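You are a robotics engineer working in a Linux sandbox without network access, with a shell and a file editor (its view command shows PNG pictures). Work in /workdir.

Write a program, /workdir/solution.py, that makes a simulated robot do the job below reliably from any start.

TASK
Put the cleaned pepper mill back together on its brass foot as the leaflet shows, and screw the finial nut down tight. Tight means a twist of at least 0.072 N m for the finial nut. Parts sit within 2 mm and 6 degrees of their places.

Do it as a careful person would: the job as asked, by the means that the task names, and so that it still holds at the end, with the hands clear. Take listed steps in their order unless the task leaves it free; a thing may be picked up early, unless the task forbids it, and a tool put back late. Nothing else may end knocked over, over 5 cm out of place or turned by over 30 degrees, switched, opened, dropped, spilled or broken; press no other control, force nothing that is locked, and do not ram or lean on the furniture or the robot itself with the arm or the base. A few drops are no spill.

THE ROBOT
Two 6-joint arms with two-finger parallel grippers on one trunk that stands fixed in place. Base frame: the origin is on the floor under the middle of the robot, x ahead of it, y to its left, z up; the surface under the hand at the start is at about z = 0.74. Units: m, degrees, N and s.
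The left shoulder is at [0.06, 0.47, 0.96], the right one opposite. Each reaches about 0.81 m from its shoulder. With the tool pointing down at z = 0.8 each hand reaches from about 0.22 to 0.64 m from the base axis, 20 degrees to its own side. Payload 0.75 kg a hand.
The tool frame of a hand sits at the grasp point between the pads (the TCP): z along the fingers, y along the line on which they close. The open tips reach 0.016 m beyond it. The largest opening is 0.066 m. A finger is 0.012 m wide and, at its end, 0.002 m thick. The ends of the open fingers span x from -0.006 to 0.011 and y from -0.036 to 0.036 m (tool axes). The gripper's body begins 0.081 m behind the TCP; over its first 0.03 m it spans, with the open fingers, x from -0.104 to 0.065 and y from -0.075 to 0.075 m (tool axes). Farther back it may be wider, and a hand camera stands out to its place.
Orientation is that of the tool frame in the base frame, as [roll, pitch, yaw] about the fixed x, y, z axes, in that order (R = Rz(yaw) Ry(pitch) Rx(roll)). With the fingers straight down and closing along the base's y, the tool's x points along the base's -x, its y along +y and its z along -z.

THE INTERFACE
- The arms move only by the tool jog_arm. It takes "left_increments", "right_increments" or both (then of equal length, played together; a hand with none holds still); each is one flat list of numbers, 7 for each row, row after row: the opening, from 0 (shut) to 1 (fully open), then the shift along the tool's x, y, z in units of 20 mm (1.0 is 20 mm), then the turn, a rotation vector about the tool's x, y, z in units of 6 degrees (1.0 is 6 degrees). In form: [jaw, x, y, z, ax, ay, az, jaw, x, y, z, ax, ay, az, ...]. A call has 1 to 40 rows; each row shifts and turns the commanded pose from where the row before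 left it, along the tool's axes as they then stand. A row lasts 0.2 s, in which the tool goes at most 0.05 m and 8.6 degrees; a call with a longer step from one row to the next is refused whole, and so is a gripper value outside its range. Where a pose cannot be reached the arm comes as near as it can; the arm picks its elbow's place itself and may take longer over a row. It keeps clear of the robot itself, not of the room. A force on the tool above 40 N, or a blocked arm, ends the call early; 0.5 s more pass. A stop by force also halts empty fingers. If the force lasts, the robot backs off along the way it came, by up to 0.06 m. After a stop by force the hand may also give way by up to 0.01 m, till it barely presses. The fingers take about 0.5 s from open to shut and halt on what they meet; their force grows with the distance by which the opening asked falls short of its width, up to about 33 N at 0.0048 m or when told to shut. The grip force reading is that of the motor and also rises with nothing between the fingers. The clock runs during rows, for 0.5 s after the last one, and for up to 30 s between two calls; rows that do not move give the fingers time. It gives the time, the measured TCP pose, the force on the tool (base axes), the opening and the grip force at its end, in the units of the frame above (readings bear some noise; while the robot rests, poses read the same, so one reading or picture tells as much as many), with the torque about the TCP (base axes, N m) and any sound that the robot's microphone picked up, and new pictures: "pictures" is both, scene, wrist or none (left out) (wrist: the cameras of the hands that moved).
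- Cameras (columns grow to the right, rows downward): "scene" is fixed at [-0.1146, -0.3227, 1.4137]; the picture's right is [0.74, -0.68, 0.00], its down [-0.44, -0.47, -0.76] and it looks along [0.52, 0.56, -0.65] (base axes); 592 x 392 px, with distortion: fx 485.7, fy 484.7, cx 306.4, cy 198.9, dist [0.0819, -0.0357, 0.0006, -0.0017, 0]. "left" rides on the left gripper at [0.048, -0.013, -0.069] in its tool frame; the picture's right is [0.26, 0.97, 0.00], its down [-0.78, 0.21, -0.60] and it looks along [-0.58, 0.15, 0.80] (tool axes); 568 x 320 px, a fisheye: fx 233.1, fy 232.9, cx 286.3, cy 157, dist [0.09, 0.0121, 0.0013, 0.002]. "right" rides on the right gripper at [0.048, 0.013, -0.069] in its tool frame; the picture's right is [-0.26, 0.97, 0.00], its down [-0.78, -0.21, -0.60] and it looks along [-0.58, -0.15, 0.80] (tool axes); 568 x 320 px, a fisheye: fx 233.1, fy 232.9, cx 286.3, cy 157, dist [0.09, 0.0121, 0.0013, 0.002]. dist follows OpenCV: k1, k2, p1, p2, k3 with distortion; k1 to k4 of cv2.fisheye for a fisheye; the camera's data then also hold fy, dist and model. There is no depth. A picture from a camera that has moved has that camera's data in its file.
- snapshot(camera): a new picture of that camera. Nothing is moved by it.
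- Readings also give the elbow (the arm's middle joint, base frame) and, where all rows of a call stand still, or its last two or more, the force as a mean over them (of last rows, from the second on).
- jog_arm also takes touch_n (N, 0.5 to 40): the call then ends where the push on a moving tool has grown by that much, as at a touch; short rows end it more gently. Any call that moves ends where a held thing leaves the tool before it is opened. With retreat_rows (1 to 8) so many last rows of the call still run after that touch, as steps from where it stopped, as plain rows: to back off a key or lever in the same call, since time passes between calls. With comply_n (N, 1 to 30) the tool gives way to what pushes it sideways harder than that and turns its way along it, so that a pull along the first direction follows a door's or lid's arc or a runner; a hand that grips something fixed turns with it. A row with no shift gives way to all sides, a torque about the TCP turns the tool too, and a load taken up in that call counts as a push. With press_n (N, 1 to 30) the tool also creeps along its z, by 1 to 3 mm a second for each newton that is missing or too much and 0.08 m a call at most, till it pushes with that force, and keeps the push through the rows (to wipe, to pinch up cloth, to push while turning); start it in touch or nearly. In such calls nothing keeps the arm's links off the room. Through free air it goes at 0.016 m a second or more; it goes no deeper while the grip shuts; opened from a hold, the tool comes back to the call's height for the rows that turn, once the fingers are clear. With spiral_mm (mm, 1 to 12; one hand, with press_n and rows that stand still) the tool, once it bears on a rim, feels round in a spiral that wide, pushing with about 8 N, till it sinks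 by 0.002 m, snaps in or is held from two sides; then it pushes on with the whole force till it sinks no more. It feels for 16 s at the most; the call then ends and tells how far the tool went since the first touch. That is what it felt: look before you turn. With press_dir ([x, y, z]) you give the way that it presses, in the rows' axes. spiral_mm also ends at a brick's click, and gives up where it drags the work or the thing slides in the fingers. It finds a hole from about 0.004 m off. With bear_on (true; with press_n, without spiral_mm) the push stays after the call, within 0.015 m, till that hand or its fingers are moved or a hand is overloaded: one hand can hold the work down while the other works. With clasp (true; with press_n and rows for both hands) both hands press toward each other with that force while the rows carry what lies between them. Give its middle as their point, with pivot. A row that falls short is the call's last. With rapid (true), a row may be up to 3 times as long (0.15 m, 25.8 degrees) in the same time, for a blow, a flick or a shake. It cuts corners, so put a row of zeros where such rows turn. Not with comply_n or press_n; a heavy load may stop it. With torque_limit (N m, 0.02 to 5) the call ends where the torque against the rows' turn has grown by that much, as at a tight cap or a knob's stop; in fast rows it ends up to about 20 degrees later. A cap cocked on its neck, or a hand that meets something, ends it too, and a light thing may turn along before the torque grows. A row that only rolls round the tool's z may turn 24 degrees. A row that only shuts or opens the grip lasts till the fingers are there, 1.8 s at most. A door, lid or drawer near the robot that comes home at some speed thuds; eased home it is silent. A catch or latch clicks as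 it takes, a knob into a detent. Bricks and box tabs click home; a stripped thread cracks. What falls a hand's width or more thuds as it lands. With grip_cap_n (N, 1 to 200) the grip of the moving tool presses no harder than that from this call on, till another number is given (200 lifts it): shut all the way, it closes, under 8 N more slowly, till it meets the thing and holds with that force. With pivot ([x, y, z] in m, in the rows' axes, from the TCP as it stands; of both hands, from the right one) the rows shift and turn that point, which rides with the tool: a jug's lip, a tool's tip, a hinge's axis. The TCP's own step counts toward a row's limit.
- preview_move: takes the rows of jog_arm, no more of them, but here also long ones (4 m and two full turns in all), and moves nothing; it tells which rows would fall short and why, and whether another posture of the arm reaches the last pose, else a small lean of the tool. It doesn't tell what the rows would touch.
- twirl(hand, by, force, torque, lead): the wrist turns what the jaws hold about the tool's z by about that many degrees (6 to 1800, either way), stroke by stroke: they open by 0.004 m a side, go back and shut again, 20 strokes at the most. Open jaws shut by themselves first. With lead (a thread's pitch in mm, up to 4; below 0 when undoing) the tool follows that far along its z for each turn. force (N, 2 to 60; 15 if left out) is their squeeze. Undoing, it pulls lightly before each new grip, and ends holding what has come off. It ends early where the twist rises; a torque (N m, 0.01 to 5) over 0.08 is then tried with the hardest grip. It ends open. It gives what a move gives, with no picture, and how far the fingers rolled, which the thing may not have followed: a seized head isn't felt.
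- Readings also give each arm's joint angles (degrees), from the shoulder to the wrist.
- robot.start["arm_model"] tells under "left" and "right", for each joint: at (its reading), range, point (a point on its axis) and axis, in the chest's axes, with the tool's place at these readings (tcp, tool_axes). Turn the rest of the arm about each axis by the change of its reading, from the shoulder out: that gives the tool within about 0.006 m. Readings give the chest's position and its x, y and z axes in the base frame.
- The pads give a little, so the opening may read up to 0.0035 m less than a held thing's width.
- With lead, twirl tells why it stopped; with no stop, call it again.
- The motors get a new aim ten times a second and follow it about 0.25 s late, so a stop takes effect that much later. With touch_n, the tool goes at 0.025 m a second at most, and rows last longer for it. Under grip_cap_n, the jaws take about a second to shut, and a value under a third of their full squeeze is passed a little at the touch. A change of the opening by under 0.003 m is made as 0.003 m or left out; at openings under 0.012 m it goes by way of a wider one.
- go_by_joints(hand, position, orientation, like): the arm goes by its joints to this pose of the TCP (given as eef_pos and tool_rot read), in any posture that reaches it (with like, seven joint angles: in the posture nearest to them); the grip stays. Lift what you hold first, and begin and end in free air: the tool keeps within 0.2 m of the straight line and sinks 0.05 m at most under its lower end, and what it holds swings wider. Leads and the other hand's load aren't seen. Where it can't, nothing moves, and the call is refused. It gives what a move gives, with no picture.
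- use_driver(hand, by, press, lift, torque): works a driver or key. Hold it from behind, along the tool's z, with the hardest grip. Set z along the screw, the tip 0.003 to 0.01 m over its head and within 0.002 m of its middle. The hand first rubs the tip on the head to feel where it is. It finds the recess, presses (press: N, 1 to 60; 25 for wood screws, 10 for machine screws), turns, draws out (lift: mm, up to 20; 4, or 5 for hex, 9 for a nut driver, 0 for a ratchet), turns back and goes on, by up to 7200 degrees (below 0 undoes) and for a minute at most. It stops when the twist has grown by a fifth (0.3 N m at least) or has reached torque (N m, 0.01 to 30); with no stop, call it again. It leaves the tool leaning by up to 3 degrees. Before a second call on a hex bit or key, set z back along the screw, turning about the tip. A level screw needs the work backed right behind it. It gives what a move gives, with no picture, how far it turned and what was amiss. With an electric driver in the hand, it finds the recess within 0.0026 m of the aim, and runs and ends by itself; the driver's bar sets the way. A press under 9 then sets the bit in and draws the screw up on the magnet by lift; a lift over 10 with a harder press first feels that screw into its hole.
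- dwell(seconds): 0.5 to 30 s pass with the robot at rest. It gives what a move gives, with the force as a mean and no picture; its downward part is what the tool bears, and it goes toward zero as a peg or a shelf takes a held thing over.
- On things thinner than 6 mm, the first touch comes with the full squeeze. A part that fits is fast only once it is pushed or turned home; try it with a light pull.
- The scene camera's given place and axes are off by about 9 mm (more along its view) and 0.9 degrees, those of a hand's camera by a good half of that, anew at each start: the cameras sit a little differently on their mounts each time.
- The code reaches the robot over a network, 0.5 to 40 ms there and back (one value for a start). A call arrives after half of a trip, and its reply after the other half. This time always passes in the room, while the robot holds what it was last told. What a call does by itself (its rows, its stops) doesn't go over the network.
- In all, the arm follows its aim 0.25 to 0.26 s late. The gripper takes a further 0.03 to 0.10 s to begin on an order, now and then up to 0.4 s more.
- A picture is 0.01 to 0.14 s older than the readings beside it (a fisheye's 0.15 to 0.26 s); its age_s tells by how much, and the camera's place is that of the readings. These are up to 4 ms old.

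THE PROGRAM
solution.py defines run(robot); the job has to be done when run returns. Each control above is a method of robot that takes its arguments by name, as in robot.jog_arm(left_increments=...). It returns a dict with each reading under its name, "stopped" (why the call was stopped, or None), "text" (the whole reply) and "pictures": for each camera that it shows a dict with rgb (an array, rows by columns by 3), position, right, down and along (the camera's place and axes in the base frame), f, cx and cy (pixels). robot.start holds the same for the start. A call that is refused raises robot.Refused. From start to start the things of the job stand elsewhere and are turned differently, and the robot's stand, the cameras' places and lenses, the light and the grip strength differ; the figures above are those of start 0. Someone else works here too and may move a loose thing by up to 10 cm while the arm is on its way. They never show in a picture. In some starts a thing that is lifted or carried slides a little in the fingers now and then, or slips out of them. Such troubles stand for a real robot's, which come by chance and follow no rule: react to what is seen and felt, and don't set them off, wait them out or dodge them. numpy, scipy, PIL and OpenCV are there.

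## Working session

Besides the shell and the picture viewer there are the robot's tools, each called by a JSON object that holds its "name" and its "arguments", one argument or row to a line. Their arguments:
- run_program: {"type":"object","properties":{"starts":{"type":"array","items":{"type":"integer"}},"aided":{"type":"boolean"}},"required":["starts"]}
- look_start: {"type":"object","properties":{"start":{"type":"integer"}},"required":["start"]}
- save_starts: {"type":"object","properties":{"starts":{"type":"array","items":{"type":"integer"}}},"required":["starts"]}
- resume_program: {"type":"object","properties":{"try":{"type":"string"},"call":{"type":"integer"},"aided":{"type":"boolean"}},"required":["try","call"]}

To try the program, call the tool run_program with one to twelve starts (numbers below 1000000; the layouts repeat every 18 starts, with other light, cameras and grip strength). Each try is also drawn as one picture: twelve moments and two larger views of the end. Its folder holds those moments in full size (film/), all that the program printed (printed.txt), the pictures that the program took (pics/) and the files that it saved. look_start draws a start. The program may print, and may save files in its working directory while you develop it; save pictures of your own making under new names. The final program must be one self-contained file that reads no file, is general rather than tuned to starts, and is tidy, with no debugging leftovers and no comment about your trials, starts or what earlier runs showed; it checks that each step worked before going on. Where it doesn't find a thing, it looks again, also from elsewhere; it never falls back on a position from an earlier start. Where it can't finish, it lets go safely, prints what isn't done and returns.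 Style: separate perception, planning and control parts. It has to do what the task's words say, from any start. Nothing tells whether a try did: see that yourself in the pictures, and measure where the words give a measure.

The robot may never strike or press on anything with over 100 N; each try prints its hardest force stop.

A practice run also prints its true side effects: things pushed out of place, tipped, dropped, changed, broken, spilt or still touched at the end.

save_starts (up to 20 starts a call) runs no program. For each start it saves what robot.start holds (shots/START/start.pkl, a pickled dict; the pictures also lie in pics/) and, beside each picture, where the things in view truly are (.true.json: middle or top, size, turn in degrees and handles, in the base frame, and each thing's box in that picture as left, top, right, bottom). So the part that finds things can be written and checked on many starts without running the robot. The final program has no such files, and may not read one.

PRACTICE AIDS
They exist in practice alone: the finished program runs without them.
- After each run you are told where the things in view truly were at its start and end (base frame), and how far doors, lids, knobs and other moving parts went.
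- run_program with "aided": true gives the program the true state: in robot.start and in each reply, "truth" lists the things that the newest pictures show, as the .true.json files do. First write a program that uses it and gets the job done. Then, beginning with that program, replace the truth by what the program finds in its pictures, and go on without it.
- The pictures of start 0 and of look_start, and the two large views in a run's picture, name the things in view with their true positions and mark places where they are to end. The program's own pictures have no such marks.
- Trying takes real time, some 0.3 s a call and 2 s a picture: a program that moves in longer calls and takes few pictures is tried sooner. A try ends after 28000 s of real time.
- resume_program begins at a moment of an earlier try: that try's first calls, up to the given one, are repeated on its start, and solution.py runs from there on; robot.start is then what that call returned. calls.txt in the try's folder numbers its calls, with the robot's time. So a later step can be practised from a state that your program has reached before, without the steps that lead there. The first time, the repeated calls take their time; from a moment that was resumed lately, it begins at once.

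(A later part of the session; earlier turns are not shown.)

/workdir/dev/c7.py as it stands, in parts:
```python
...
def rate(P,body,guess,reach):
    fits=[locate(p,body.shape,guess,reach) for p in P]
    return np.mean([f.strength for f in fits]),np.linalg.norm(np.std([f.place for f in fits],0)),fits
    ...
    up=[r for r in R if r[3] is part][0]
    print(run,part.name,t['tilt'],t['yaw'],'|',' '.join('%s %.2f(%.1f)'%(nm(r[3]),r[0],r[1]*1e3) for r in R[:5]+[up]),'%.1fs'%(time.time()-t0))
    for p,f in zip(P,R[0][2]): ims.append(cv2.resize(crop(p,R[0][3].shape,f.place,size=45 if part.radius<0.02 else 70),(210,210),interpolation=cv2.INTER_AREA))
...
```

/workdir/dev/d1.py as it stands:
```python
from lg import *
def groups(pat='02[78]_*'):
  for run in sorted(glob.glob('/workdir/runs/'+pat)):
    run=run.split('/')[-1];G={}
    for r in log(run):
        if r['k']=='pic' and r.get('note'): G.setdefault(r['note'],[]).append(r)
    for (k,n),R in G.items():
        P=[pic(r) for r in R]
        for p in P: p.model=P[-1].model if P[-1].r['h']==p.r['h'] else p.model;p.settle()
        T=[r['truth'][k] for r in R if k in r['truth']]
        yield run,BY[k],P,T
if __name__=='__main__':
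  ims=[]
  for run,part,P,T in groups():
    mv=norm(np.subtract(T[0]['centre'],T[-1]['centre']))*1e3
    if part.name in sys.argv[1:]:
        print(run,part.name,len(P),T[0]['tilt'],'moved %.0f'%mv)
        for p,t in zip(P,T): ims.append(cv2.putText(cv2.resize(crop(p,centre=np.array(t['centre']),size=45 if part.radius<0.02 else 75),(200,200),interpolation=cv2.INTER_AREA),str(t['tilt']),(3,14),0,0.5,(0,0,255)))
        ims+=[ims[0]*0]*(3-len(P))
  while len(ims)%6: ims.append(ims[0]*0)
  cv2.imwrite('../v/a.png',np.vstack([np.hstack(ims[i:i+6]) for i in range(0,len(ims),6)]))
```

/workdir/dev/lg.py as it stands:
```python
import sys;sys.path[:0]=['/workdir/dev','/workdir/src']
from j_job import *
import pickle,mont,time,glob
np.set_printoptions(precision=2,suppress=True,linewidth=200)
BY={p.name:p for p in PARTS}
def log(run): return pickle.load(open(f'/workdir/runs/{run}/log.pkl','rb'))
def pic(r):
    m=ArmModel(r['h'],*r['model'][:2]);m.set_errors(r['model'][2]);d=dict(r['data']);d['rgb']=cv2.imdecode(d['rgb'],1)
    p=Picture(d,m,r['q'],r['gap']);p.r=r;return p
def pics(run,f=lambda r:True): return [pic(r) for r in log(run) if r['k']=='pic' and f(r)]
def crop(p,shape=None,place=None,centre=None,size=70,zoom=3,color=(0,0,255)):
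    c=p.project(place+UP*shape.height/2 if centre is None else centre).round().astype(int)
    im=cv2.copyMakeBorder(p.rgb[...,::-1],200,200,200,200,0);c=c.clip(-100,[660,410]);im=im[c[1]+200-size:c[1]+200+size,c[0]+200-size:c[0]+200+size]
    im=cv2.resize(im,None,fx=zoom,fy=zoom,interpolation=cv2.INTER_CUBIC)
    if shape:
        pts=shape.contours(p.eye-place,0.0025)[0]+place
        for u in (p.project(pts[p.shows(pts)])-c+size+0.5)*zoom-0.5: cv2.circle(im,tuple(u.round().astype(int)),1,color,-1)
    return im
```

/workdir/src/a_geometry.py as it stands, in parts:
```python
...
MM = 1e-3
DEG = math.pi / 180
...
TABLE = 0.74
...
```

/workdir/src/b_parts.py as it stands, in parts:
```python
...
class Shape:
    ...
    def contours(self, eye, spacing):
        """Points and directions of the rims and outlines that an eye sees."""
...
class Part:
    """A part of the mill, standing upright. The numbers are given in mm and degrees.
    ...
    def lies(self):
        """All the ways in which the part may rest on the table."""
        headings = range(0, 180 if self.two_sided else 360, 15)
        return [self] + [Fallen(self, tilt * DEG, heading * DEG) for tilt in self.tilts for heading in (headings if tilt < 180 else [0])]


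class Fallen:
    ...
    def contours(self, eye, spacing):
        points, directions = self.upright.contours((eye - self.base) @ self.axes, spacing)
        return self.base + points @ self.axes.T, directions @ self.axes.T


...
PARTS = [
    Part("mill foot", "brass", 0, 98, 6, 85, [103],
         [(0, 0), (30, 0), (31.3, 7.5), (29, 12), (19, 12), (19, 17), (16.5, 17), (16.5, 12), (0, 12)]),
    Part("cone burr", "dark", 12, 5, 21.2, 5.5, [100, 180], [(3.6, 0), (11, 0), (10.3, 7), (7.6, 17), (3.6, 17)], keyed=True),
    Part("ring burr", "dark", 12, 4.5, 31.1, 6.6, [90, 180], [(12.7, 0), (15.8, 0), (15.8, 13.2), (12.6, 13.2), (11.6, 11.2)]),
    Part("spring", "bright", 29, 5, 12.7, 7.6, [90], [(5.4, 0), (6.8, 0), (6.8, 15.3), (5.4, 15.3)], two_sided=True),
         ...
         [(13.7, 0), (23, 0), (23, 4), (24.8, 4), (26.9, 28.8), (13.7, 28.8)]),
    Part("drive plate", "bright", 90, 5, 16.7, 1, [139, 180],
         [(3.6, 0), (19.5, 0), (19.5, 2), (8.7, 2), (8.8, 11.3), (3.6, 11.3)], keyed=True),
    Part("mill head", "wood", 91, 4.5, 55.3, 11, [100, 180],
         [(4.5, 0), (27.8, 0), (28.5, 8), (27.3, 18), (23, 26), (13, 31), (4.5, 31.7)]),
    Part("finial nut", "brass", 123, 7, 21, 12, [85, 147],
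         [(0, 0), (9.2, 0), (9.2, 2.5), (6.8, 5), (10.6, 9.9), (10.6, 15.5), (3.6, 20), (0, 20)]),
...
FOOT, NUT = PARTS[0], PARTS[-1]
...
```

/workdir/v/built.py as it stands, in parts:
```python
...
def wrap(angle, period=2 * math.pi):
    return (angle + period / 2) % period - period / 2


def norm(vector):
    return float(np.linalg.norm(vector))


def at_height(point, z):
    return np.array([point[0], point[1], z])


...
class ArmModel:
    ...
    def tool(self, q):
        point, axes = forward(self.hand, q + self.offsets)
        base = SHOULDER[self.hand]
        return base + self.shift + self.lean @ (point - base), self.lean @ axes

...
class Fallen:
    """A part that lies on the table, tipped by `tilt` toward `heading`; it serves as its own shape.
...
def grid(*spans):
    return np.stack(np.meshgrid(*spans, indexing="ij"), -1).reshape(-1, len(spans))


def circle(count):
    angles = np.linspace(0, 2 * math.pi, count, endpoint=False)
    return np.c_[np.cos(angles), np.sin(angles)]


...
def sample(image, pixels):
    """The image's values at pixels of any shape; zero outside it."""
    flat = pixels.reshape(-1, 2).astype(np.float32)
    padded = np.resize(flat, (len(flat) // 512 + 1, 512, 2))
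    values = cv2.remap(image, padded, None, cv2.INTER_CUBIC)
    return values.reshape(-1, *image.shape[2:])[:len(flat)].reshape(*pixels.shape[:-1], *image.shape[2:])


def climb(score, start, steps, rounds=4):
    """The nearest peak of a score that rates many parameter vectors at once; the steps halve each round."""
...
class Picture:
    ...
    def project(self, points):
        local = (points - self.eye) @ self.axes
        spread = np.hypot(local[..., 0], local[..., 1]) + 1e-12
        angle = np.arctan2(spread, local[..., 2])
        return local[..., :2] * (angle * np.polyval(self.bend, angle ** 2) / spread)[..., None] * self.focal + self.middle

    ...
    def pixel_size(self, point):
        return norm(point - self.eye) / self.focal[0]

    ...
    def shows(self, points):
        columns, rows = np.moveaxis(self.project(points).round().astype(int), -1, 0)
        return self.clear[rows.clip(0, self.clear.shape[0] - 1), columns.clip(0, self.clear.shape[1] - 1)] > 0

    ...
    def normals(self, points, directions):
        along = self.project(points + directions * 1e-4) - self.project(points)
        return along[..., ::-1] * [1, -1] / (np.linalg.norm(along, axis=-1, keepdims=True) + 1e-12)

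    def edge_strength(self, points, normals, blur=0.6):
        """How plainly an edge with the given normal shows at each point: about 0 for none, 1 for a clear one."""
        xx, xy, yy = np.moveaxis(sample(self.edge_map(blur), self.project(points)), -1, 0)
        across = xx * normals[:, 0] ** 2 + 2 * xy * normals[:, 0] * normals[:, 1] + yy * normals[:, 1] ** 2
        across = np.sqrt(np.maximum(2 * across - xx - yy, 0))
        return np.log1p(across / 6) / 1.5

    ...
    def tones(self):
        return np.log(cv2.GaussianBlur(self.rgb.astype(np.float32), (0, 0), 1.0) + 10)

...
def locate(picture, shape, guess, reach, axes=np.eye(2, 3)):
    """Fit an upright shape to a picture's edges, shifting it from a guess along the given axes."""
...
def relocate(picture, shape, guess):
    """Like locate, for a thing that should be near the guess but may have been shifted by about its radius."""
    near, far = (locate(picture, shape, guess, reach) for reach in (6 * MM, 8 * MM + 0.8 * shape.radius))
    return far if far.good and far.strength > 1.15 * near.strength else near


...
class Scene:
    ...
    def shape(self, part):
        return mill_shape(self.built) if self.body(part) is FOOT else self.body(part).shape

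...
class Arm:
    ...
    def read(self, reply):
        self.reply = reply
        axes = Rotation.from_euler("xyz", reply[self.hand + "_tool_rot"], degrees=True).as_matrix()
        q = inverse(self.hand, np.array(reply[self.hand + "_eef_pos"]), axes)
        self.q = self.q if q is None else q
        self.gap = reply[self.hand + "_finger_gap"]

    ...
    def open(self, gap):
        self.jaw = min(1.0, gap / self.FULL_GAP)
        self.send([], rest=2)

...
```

View /workdir/v/a.png

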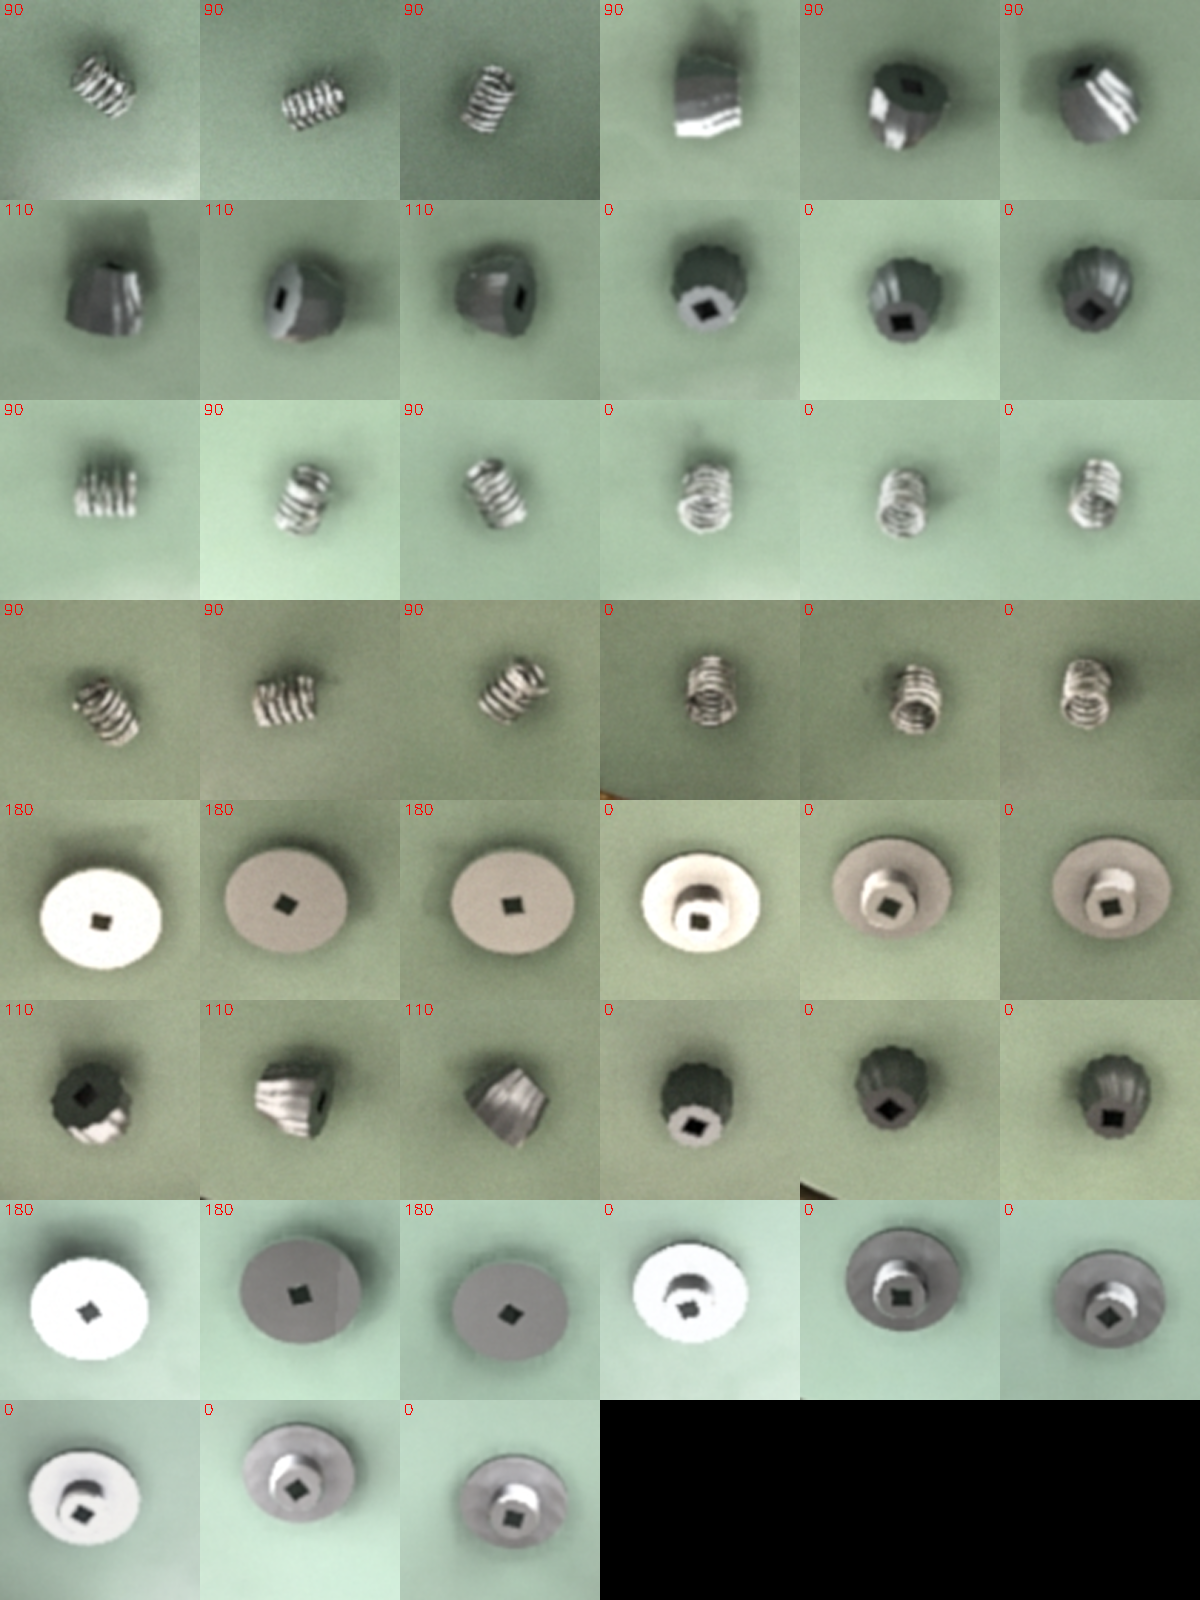

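```bash
cd /workdir/dev; python - <<'E'
import re
s=open('../src/b_parts.py').read()
s=s.replace("[(4.5, 0), (27.8, 0), (28.5, 8), (27.3, 18), (23, 26), (13, 31), (4.5, 31.7)]","[(4.5, 12), (9.7, 12), (9.7, 1), (20, 1), (20, 0), (27.8, 0), (28.5, 8), (27.3, 18), (23, 26), (13, 31), (4.5, 31.7)]")
s=s.replace("[100, 180], [(3.6, 0), (11, 0)","[90, 110, 180], [(3.6, 0), (11, 0)")
open('../src/b_parts.py','w').write(s)
E
cat > d2.py <<'E'
from d1 import *
import c7
nm=lambda b:'up' if b in PARTS else '%d/%d'%(round(b.tilt/DEG),round(b.heading/DEG))
cls=lambda t:0 if t<20 else 2 if t>165 else 1
def allgroups():
    for run,part,P,t in c7.groups(): yield run,part,P,t
    for run,part,P,T in groups(): yield run,part,P,T[-1]
if __name__=='__main__':
  for run,part,P,t in allgroups():
    if sys.argv[1:] and part.name not in sys.argv[1:]: continue
    g=at_height(P[-1].r['marks'].get(part.name,t['centre']) if run>'024' else t['centre'],TABLE);t0=time.time()
    R=sorted([(*c7.rate(P,b,g,8*MM),b) for b in part.lies()],key=lambda r:-r[0])
    c=lambda b:cls(0 if b is part else b.tilt/DEG)
    tc=cls(t['tilt']) if not(part.two_sided and t['tilt']>165) else 0
    good=[r for r in R if c(r[3])==tc][0];bad=[r for r in R if c(r[3])!=tc][0]
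    opp=[r for r in R if r[3] is not part and good[3] is not part and c(r[3])==1==tc and abs(wrap(r[3].heading-good[3].heading,math.pi if part.two_sided else 2*math.pi))>40*DEG][:1]
    print(run[2:].replace('_start','/'),part.name[:7],t['tilt'],'|',' '.join('%s %.2f(%.1f)'%(nm(r[3]),r[0],r[1]*1e3) for r in [good,bad]+opp),'!!' if bad[0]>good[0]-0.04 else '')
E
time python d2.py
```

```text
3/0 finial  87 | 147/45 0.50(1.9) up 0.43(2.8) 85/225 0.45(1.6) 
3/13 finial  84 | 85/60 0.65(1.1) up 0.56(1.0) 147/345 0.53(2.4) 
3/14 cone bu 180 | 180/0 0.80(0.8) up 0.44(2.5) 
3/14 spring 90 | 90/60 0.70(0.8) up 0.52(1.6) 90/165 0.46(1.7) 
3/14 shaft g 180 | up 1.37(0.3) 90/150 0.47(6.2) 
3/14 ring bu 180 | 180/0 0.85(0.2) up 0.83(0.4) !!
3/3 finial  85 | 147/210 0.48(0.5) up 0.42(2.2) 147/105 0.47(1.5) 
3/3 shaft g 180 | up 1.40(0.4) 90/90 0.46(7.1) 
3/3 short b 83 | 84/150 0.43(0.5) up 0.26(2.9) 84/315 0.27(1.5) 
3/7 spring 90 | 90/120 0.54(2.5) up 0.51(2.8) 90/15 0.42(2.8) !!
7/3 finial  84 | 85/210 0.55(0.9) up 0.51(2.7) 147/270 0.53(3.3) !!
7/3 finial  0 | up 0.69(1.3) 147/255 0.59(2.3) 
7/3 short b 83 | 84/255 0.68(0.7) 180/0 0.32(7.1) 84/195 0.36(5.3) 
7/3 short b 0 | up 0.72(0.4) 84/150 0.35(6.8) 
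7/3 tall ba 96 | 96/240 0.38(2.3) 180/0 0.32(4.0) 96/135 0.35(5.0) 
7/3 tall ba 0 | up 0.59(1.2) 96/345 0.44(1.6) 
7/3 ring bu 90 | 90/15 0.61(0.6) up 0.32(4.3) 90/195 0.61(0.7) 
7/3 ring bu 0 | up 1.01(0.3) 180/0 0.97(0.3) !!
7/3 brass b 90 | 90/60 0.66(1.2) up 0.28(9.7) 90/105 0.26(5.4) 
7/3 brass b 180 | up 0.91(0.4) 90/135 0.37(10.6) 
8/0 spring 90 | 90/60 0.50(1.3) up 0.45(4.4) 90/135 0.44(1.9) 
8/0 tall ba 96 | 96/240 0.55(2.3) up 0.34(3.8) 96/330 0.38(4.1) 
8/0 tall ba 0 | up 0.72(0.5) 96/90 0.42(5.7) 
8/0 short b 83 | 84/150 0.55(0.9) up 0.34(3.0) 84/90 0.37(3.5) 
8/0 short b 0 | up 0.71(0.4) 180/0 0.36(2.9) 
8/0 shaft g 90 | 90/75 0.89(1.1) up 0.39(5.8) 90/30 0.32(3.8) 
8/0 brass b 90 | 90/120 0.72(0.6) up 0.34(8.3) 90/165 0.28(7.5) 
8/0 brass b 180 | up 0.81(0.7) 90/135 0.31(8.0) 
8/10 short b 83 | 84/285 0.74(0.8) up 0.40(5.2) 84/105 0.44(3.5) 
8/10 short b 0 | up 0.74(0.1) 180/0 0.37(6.0) 
8/10 ring bu 90 | 90/75 0.57(2.0) up 0.37(4.5) 90/270 0.56(1.3) 
8/10 ring bu 180 | 180/0 0.81(0.4) up 0.86(0.4) !!
8/10 ring bu 90 | 90/75 0.59(0.9) up 0.36(5.1) 90/270 0.58(1.1) 
8/10 cone bu 90 | 90/105 0.59(0.9) 180/0 0.43(2.8) 90/15 0.48(4.8) 
8/10 cone bu 110 | 110/180 0.59(0.5) 180/0 0.39(3.3) 110/270 0.44(2.5) 
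8/10 cone bu 0 | up 0.77(0.9) 110/120 0.54(5.0) 
8/10 spring 90 | 90/90 0.49(3.8) up 0.44(5.1) 90/15 0.39(3.9) 
8/10 spring 0 | up 0.62(1.0) 90/0 0.47(1.6) 
8/10 finial  90 | 85/180 0.49(0.4) up 0.48(2.2) 147/330 0.49(2.1) !!
8/10 finial  0 | up 0.63(0.4) 147/195 0.53(1.4) 
8/12 short b 83 | 84/195 0.53(0.6) up 0.35(6.8) 84/15 0.39(6.5) 
8/12 short b 0 | up 0.64(0.3) 180/0 0.35(3.0) 
8/12 spring 90 | 90/0 0.50(1.7) up 0.44(4.5) 90/45 0.43(2.7) 
8/12 spring 0 | up 0.67(0.7) 90/15 0.52(2.4) 
8/12 drive p 180 | 180/0 1.18(0.3) 139/315 0.57(3.3) 
8/12 drive p 0 | up 0.94(0.7) 180/0 0.69(3.8) 
8/12 cone bu 110 | 110/30 0.72(0.6) 180/0 0.47(4.5) 110/135 0.57(2.4) 
8/12 cone bu 0 | up 0.87(0.4) 90/270 0.57(4.7) 
8/15 drive p 180 | 180/0 0.84(0.9) 139/15 0.47(6.9) 
8/15 drive p 0 | up 0.84(0.8) 180/0 0.63(5.2) 
8/15 tall ba 96 | 96/60 0.58(1.3) up 0.39(4.0) 96/165 0.41(3.9) 
8/15 tall ba 0 | up 0.74(0.4) 96/315 0.45(5.0) 
8/15 mill he 180 | 180/0 0.58(1.2) up 0.60(6.1) !!
8/15 mill he 180 | 180/0 0.63(1.3) up 0.56(3.8) 
8/15 mill he 0 | up 0.79(0.3) 180/0 0.36(3.6) 
8/15 shaft g 90 | 90/75 0.87(0.8) up 0.38(5.9) 90/30 0.30(5.6) 
8/15 shaft g 0 | up 1.15(0.4) 90/0 0.50(6.0) 
8/15 brass b 90 | 90/135 0.64(5.4) up 0.26(11.2) 90/0 0.30(5.1) 
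8/6 mill he 180 | 180/0 0.60(2.4) up 0.59(6.8) !!
8/6 mill he 180 | 180/0 0.59(0.9) up 0.58(6.6) !!
8/6 mill he 180 | 180/0 0.64(1.1) up 0.62(7.1) !!
8/6 finial  90 | 85/135 0.58(0.5) up 0.54(1.9) 147/330 0.56(3.4) !!
8/9 ring bu 90 | 90/90 0.53(6.0) 180/0 0.33(3.2) 90/270 0.53(6.1) 
8/9 ring bu 180 | 180/0 0.84(1.2) up 0.89(1.2) !!
8/9 drive p 0 | up 0.80(1.0) 180/0 0.60(4.6) 
8/9 brass b 90 | 90/75 0.58(1.6) up 0.30(9.3) 90/30 0.29(6.9) 
8/9 finial  87 | 85/15 0.62(2.1) up 0.58(1.7) 147/285 0.55(1.5) !!
8/9 finial  0 | up 0.67(1.0) 147/270 0.57(1.3) 
8/9 shaft g 90 | 90/75 0.75(0.4) up 0.35(4.7) 90/120 0.31(6.2) 
8/9 shaft g 0 | up 1.02(0.2) 90/120 0.46(6.3) 
real	0m28.808s
user	0m28.839s
sys	0m0.156s
```

```bash
cd /workdir/dev; cat > d3.py <<'E'
from lg import *
ims=[]
for run in sorted(glob.glob('/workdir/runs/02[78]_*')):
    run=run.split('/')[-1];L=log(run)
    for i,r in enumerate(L):
        if r['k']=='pic' and r['w'].startswith('take/sight') and r['fallen']:
            # which part: nearest fallen
            p=pic(r);k=min(r['fallen'],key=lambda k:norm(r['marks'][k]-p.tool[0]))
            if norm((r['marks'][k]-p.tool[0])[:2])>0.03 or k not in r['truth']: continue
            b=Fallen(BY[k],*r['fallen'][k]);m=r['marks'][k]
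            near=locate(p,b,m,6*MM);f=relocate(p,b,m)
            nxt=[x['w'] for x in L[i+1:i+2]]
            bad=f.absent or norm(f.place-m)>4*MM or f.strength<0.4
            if bad:
                print(run,k,r['truth'][k]['tilt'],'near %.2f %.1f far %.2f %.1f share %.2f'%(near.strength,norm(near.place-m)*1e3,f.strength,norm(f.place-m)*1e3,f.share),nxt,'truth off',(np.array(r['truth'][k]['centre'])-m)[:2]*1e3)
                ims.append(cv2.resize(crop(p,b,f.place,size=70),(280,280),interpolation=cv2.INTER_AREA))
while len(ims)%4: ims.append(ims[0]*0)
cv2.imwrite('../v/a.png',np.vstack([np.hstack(ims[i:i+4]) for i in range(0,len(ims),4)]))
E
python d3.py
```

```text
027_start3 tall barrel 96 near 0.40 6.0 far 0.40 6.0 share 1.00 ['take/line'] truth off [-7.4   4.53]
027_start3 tall barrel 96 near 0.41 4.5 far 0.41 4.5 share 0.94 ['take/close_on/sink'] truth off [-7.4   4.53]
028_start0 spring 90 near 0.48 7.6 far 0.60 18.3 share 1.00 ['recover/relax'] truth off [-1.94 -4.18]
028_start0 tall barrel 96 near 0.52 4.1 far 0.52 4.1 share 1.00 ['take/line'] truth off [6.53 1.87]
028_start0 tall barrel 96 near 0.46 4.3 far 0.46 4.3 share 1.00 ['take/close_on/trim'] truth off [6.53 1.87]
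028_start0 short barrel 83 near 0.38 2.2 far 0.38 2.2 share 1.00 ['take/close_on/trim'] truth off [2.87 0.74]Traceback (most recent call last):
  File "/workdir/dev/d3.py", line 8, in <module>
    p=pic(r);k=min(r['fallen'],key=lambda k:norm(r['marks'][k]-p.tool[0]))
               ~~~^^^^^^^^^^^^^^^^^^^^^^^^^^^^^^^^^^^^^^^^^^^^^^^^^^^^^^^^
  File "/workdir/dev/d3.py", line 8, in <lambda>
    p=pic(r);k=min(r['fallen'],key=lambda k:norm(r['marks'][k]-p.tool[0]))
                                                 ~~~~~~~~~~^^^
KeyError: 'shaft guide'
```

View /workdir/v/a.png

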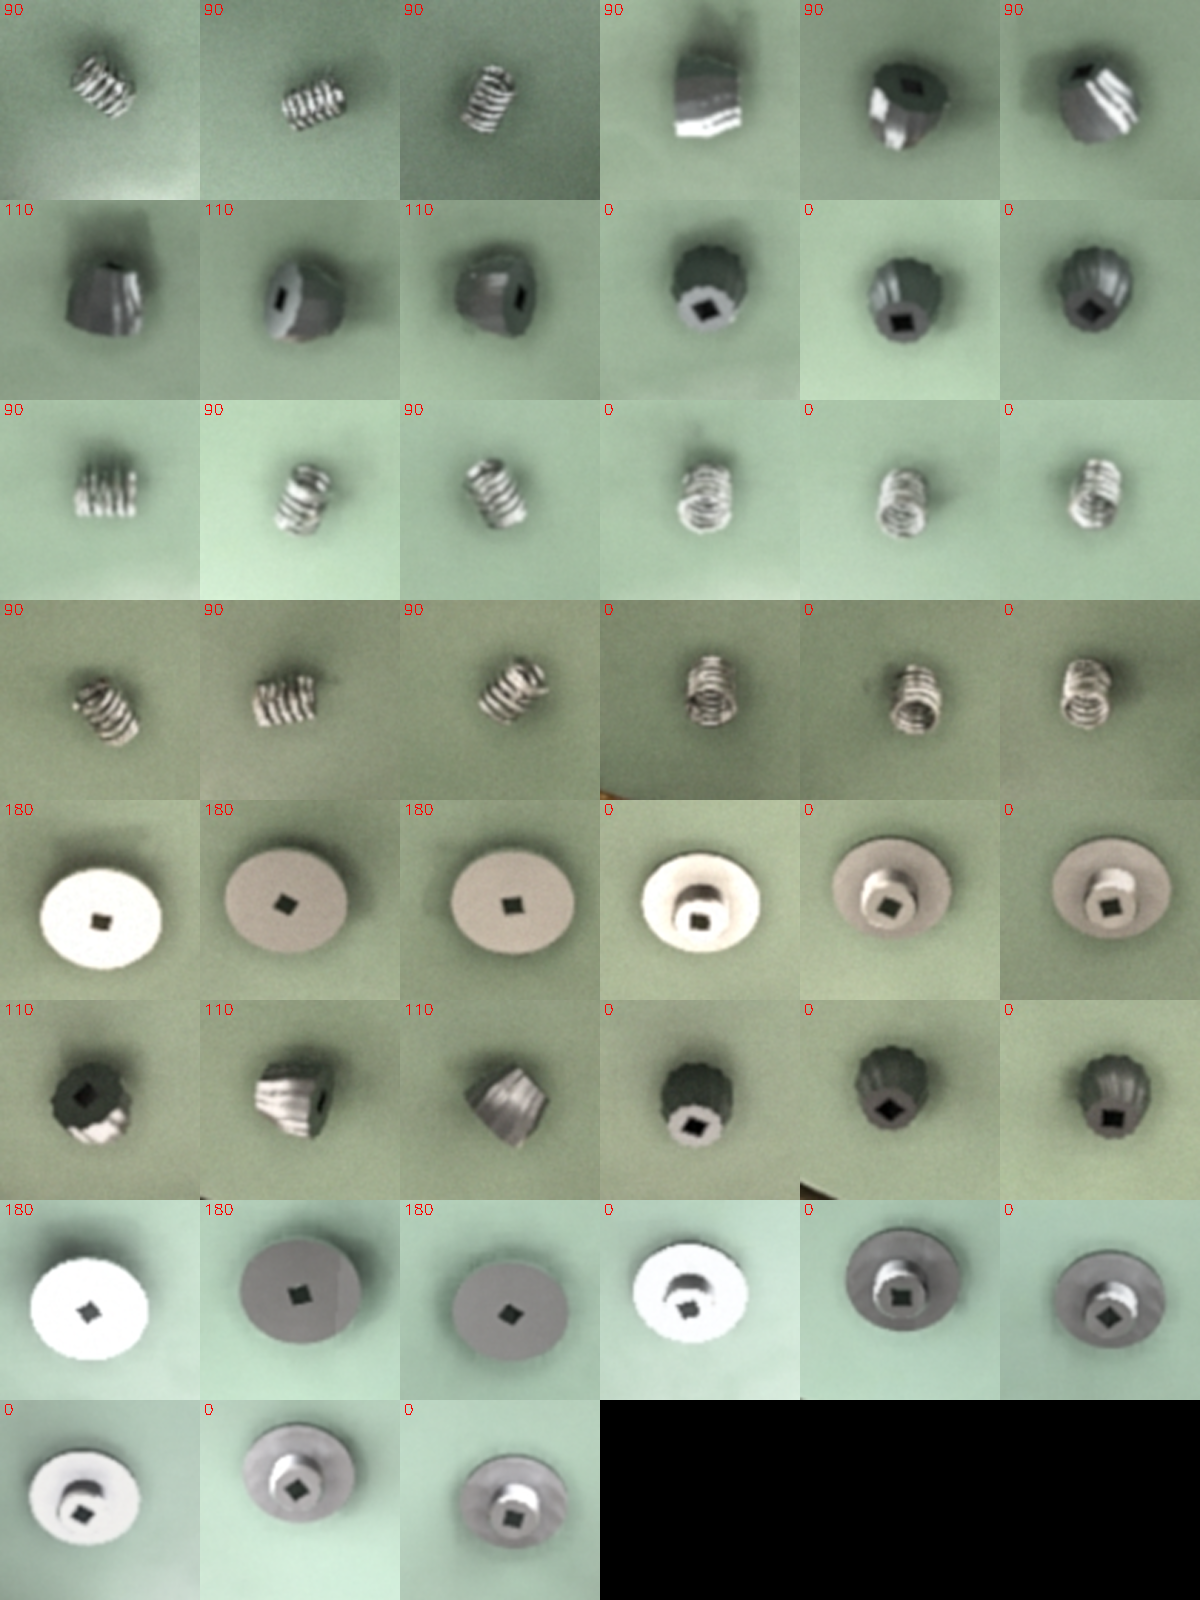

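```bash
cd /workdir/dev; python - <<'E'
s=open('../src/b_parts.py').read()
s=s.replace("16.7, 1, [139, 180]","16.7, 1, [180]").replace("21, 12, [85, 147]","21, 12, [86]")
open('../src/b_parts.py','w').write(s)
E
cat > d4.py <<'E'
from d2 import *
def joint(P,shape,guess,reach,W=0.3,D=1.5,S=0.08):
    pixel=P[0].pixel_size(guess);V=[]
    for p in P:
        pts,d=shape.contours(p.eye-guess,max(1.5*pixel,shape.radius/10));px=p.project(pts+guess);n=p.normals(pts+guess,d)
        hull=cv2.convexHull(px.astype(np.float32));rim=np.array([cv2.pointPolygonTest(hull,tuple(x),True)<0.8 for x in px])
        n=n*np.sign(((px-px.mean(0))*n).sum(1))[:,None];sh=p.shows(pts+guess)
        V.append((p,pts[sh],n[sh],rim[sh],p.tones@np.float32([1,-1,0])))
    def terms(shifts,blur=0.6,every=1):
        e=s=0
        for p,pts,n,rim,red in V:
            X=pts+(guess+shifts@np.eye(2,3))[:,None]
            e=e+p.edge_strength(X[:,::every],n[::every],blur).mean(1)
            px=p.project(X[:,rim][:,::every]);m=n[rim][::every]
            s=s+np.clip((sample(red,px-D*m)-sample(red,px+D*m))/S,-1,1).mean(1)
        return e/len(V),s/len(V)
    def score(shifts,*a): e,s=terms(shifts,*a);return e+W*s
    shifts=grid(*[np.linspace(-reach,reach,2*math.ceil(reach/pixel/1.5)+1)]*2)
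    sh=shifts[score(shifts,1.0,1+len(V[0][1])//70).argmax()];sh,v=climb(score,sh,0.7*pixel,3)
    return v,*[x[0] for x in terms(sh[None])],guess+sh@np.eye(2,3)
if __name__=='__main__':
  for run,part,P,t in allgroups():
    if sys.argv[1:] and part.name not in sys.argv[1:]: continue
    g=at_height(P[-1].r['marks'].get(part.name,t['centre']) if run>'024' else t['centre'],TABLE);t0=time.time()
    R=sorted([(*joint(P,b.shape,g,8*MM),b) for b in part.lies()],key=lambda r:-r[0])
    c=lambda b:cls(0 if b is part else b.tilt/DEG)
    tc=cls(t['tilt']) if not(part.two_sided and t['tilt']>165) else 0
    good=[r for r in R if c(r[-1])==tc][0];bad=[r for r in R if c(r[-1])!=tc][0]
    opp=[r for r in R if r[-1] is not part and good[-1] is not part and c(r[-1])==1==tc and abs(wrap(r[-1].heading-good[-1].heading,math.pi if part.two_sided else 2*math.pi))>40*DEG][:1]
    print(run[2:].replace('_start','/'),part.name[:7],t['tilt'],'|',' | '.join('%s %.2f %.2f'%(nm(r[-1]),r[1],r[2]) for r in [good,bad]+opp),'!!' if max(r[0] for r in [bad]+opp)>good[0]-0.06 else '')
E
time python d4.py spring 'finial nut' 'mill head' 'tall barrel' 'ring burr'
```

```text
3/0 finial  87 | 86/225 0.39 0.88 | up 0.38 0.82 | 86/150 0.30 0.81 !!
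3/13 finial  84 | 86/60 0.53 0.78 | up 0.48 0.87 | 86/330 0.39 0.84 !!
3/14 spring 90 | 90/60 0.61 0.48 | up 0.47 0.30 | 90/150 0.38 0.26 
3/14 ring bu 180 | 180/0 0.83 0.74 | up 0.79 0.73 !!
3/3 finial  85 | 86/270 0.45 0.82 | up 0.45 0.91 | 86/195 0.39 0.84 !!
3/7 spring 90 | 90/105 0.42 -0.01 | up 0.44 -0.13 | 90/150 0.38 -0.03 !!
7/3 finial  84 | 86/210 0.51 0.94 | up 0.47 0.88 | 86/60 0.42 0.85 
7/3 finial  0 | up 0.61 0.90 | 86/90 0.45 0.73 
7/3 tall ba 96 | 96/225 0.45 0.75 | up 0.32 0.51 | 96/135 0.34 0.58 
7/3 tall ba 0 | up 0.73 0.90 | 96/15 0.40 0.45 
7/3 ring bu 90 | 90/15 0.58 0.46 | up 0.28 0.11 | 90/195 0.57 0.47 !!
7/3 ring bu 0 | up 0.99 0.58 | 180/0 0.95 0.59 !!
8/0 spring 90 | 90/60 0.43 0.54 | up 0.35 0.35 | 90/105 0.36 0.30 
8/0 tall ba 96 | 96/240 0.48 0.75 | up 0.31 0.56 | 96/135 0.32 0.58 
8/0 tall ba 0 | up 0.71 0.83 | 96/15 0.36 0.35 
8/10 ring bu 90 | 90/270 0.50 0.40 | up 0.32 0.12 | 90/90 0.50 0.40 !!
8/10 ring bu 180 | 180/0 0.80 0.61 | up 0.84 0.60 !!
8/10 ring bu 90 | 90/75 0.55 0.46 | up 0.33 0.13 | 90/270 0.56 0.43 !!
8/10 spring 90 | 90/105 0.39 0.48 | up 0.30 0.30 | 90/15 0.36 0.22 
8/10 spring 0 | up 0.61 0.82 | 90/105 0.43 0.48 
8/10 finial  90 | 86/180 0.47 0.98 | up 0.41 0.88 | 86/255 0.40 0.89 
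8/10 finial  0 | up 0.62 0.95 | 86/75 0.41 0.85 
8/12 spring 90 | 90/165 0.47 0.56 | up 0.34 0.28 | 90/60 0.40 0.27 
8/12 spring 0 | up 0.62 0.83 | 90/15 0.47 0.57 
8/15 tall ba 96 | 96/60 0.50 0.80 | up 0.33 0.52 | 96/225 0.33 0.59 
8/15 tall ba 0 | up 0.73 0.81 | 96/345 0.34 0.38 
8/15 mill he 180 | 180/0 0.53 0.88 | up 0.42 0.34 
8/15 mill he 180 | 180/0 0.58 0.90 | 100/195 0.42 0.59 
8/15 mill he 0 | up 0.78 0.92 | 180/0 0.35 0.48 
8/6 mill he 180 | 180/0 0.49 0.86 | up 0.39 0.40 
8/6 mill he 180 | 180/0 0.58 0.95 | up 0.47 0.31 
8/6 mill he 180 | 180/0 0.64 0.96 | up 0.49 0.38 
8/6 finial  90 | 86/135 0.57 0.93 | up 0.51 0.80 | 86/45 0.47 0.85 
8/9 ring bu 90 | 90/90 0.48 0.43 | 180/0 0.30 0.08 | 90/270 0.47 0.43 !!
8/9 ring bu 180 | 180/0 0.76 0.56 | up 0.79 0.55 !!
8/9 finial  87 | 86/15 0.61 0.94 | up 0.52 0.90 | 86/285 0.44 0.83 
8/9 finial  0 | up 0.62 0.85 | 86/15 0.45 0.76 
real	0m19.229s
user	0m19.291s
sys	0m0.116s
```

```bash
cd /workdir/dev; cat > d5.py <<'E'
from d4 import *
ims=[]
for run,part,P,t in allgroups():
    if part.name not in sys.argv[1:] or t['tilt']<10: continue
    g=at_height(P[-1].r['marks'].get(part.name,t['centre']) if run>'024' else t['centre'],TABLE)
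    r=max([(*joint(P,b.shape,g,8*MM),b) for b in part.lies()[1:]],key=lambda r:r[0])
    for p in P[:3]:
        p.rgb=np.clip(p.rgb*(150/np.median(p.rgb[60:200,200:360])),0,255).astype(np.uint8)
        a=crop(p,None,centre=r[3]+UP*0.01,size=25,zoom=4)
        c=p.project(r[3]+UP*0.01).round();pts=r[-1].contours(p.eye-r[3],0.001)[0]+r[3];b=a.copy()
        for u in (p.project(pts)-c+25+0.5)*4-0.5: cv2.circle(b,tuple(u.round().astype(int)),1,(0,0,255),-1)
        ims+=[a,b]
    ims+=[ims[0]*0]*(2*(3-len(P[:3])))
cv2.imwrite('../v/a.png',np.vstack([np.hstack(ims[i:i+6]) for i in range(0,len(ims),6)]))
E
python d5.py 'finial nut'
```

```text
(no output)
```

View /workdir/v/a.png

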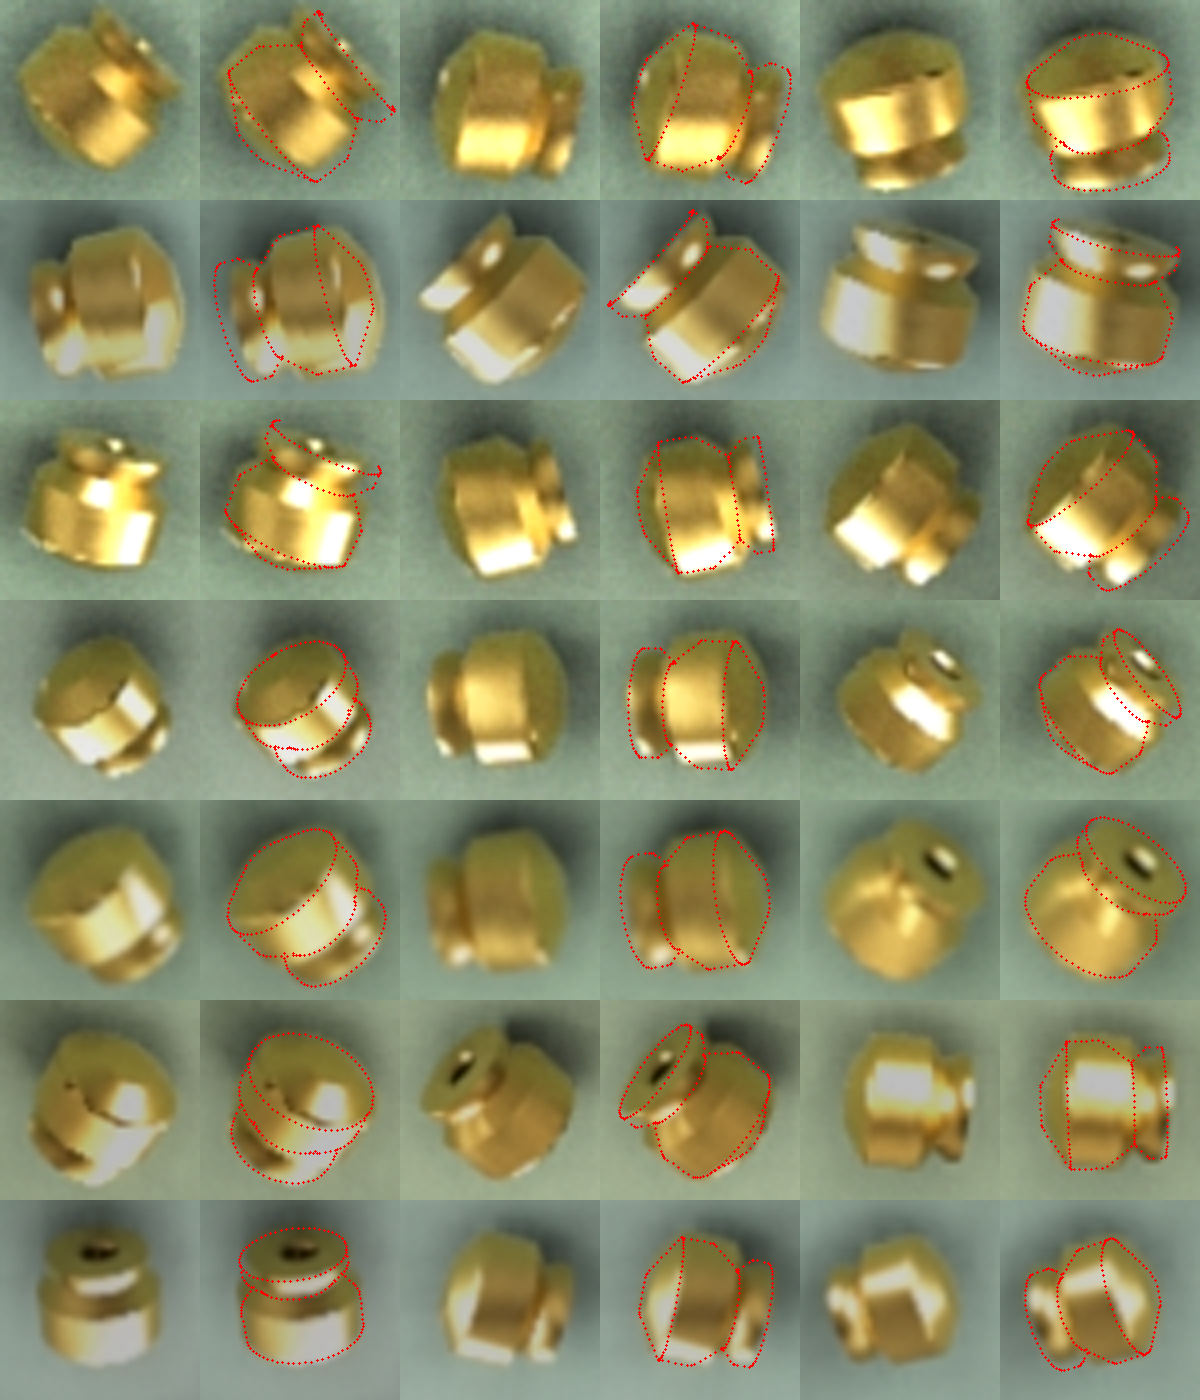

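```bash
cd /workdir/dev; cat > d6.py <<'E'
from d4 import *
import b_parts
D=[]
for run,part,P,t in allgroups():
    if part is not NUT: continue
    g=at_height(P[-1].r['marks'].get(part.name,t['centre']) if run>'024' else t['centre'],TABLE)
    r=max([(*joint(P,b.shape,g,8*MM),b) for b in (part.lies()[1:] if t['tilt']>10 else [part])],key=lambda r:r[0])
    D.append([P,t['tilt'],r[-1].heading if t['tilt']>10 else None,r[3]])
def mk(x):
    rb,hb,rn,zn,rk,z1,z2,rt,zt,rm,zm,rh=x
    return Part('n','brass',123,7,21,12,[86],[(0,8),(rh,8),(rh,0),(rb,0),(rb,hb),(rn,zn),(rk,z1),(rk,z2),(rm,zm),(rt,zt),(0,zt)])
def sc(x,upd=False):
    n=mk(x);tot=[]
    for d in D:
        P,tilt,h,g=d
        if upd and h is not None:
            d[2]=h=max(h+np.arange(-10,11,2.5)*DEG,key=lambda h:np.mean([locate(p,Fallen(n,tilt*DEG,h),g,1*MM).strength for p in P]))
        b=n.shape if h is None else Fallen(n,tilt*DEG,h)
        F=[locate(p,b,g,1*MM) for p in P]
        tot.append(np.mean([f.strength*(f.length/150)**0.2 for f in F]))
    return np.mean(tot)
x=np.array([8.6,2.5,6.5,4.5,10.7,7.5,15,3,20,7.5,18.2,2.5]);best=sc(x,True);print(best)
for step in (0.8,0.5,0.3):
    for i in range(len(x)):
        for s in (step,-step):
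            y=x.copy();y[i]+=s;v=sc(y)
            if v>best: x,best=y,v;break
    best=sc(x,True);print(x,best,flush=True)
E
time python d6.py
```

```text
0.7012691914267096
[ 8.6  2.5  6.5  4.5 10.7  7.5 15.8  3.8 20.   6.7 18.2  2.5] 0.7323038293531193
[ 8.6  2.5  6.5  4.5 10.7  7.  16.3  4.3 20.   6.7 18.2  2.5] 0.7399412937432035
[ 8.6  2.2  6.5  4.5 10.7  7.3 16.   4.3 20.   6.7 18.2  2.8] 0.741446997567295
real	0m12.459s
user	0m12.493s
sys	0m0.156s
```

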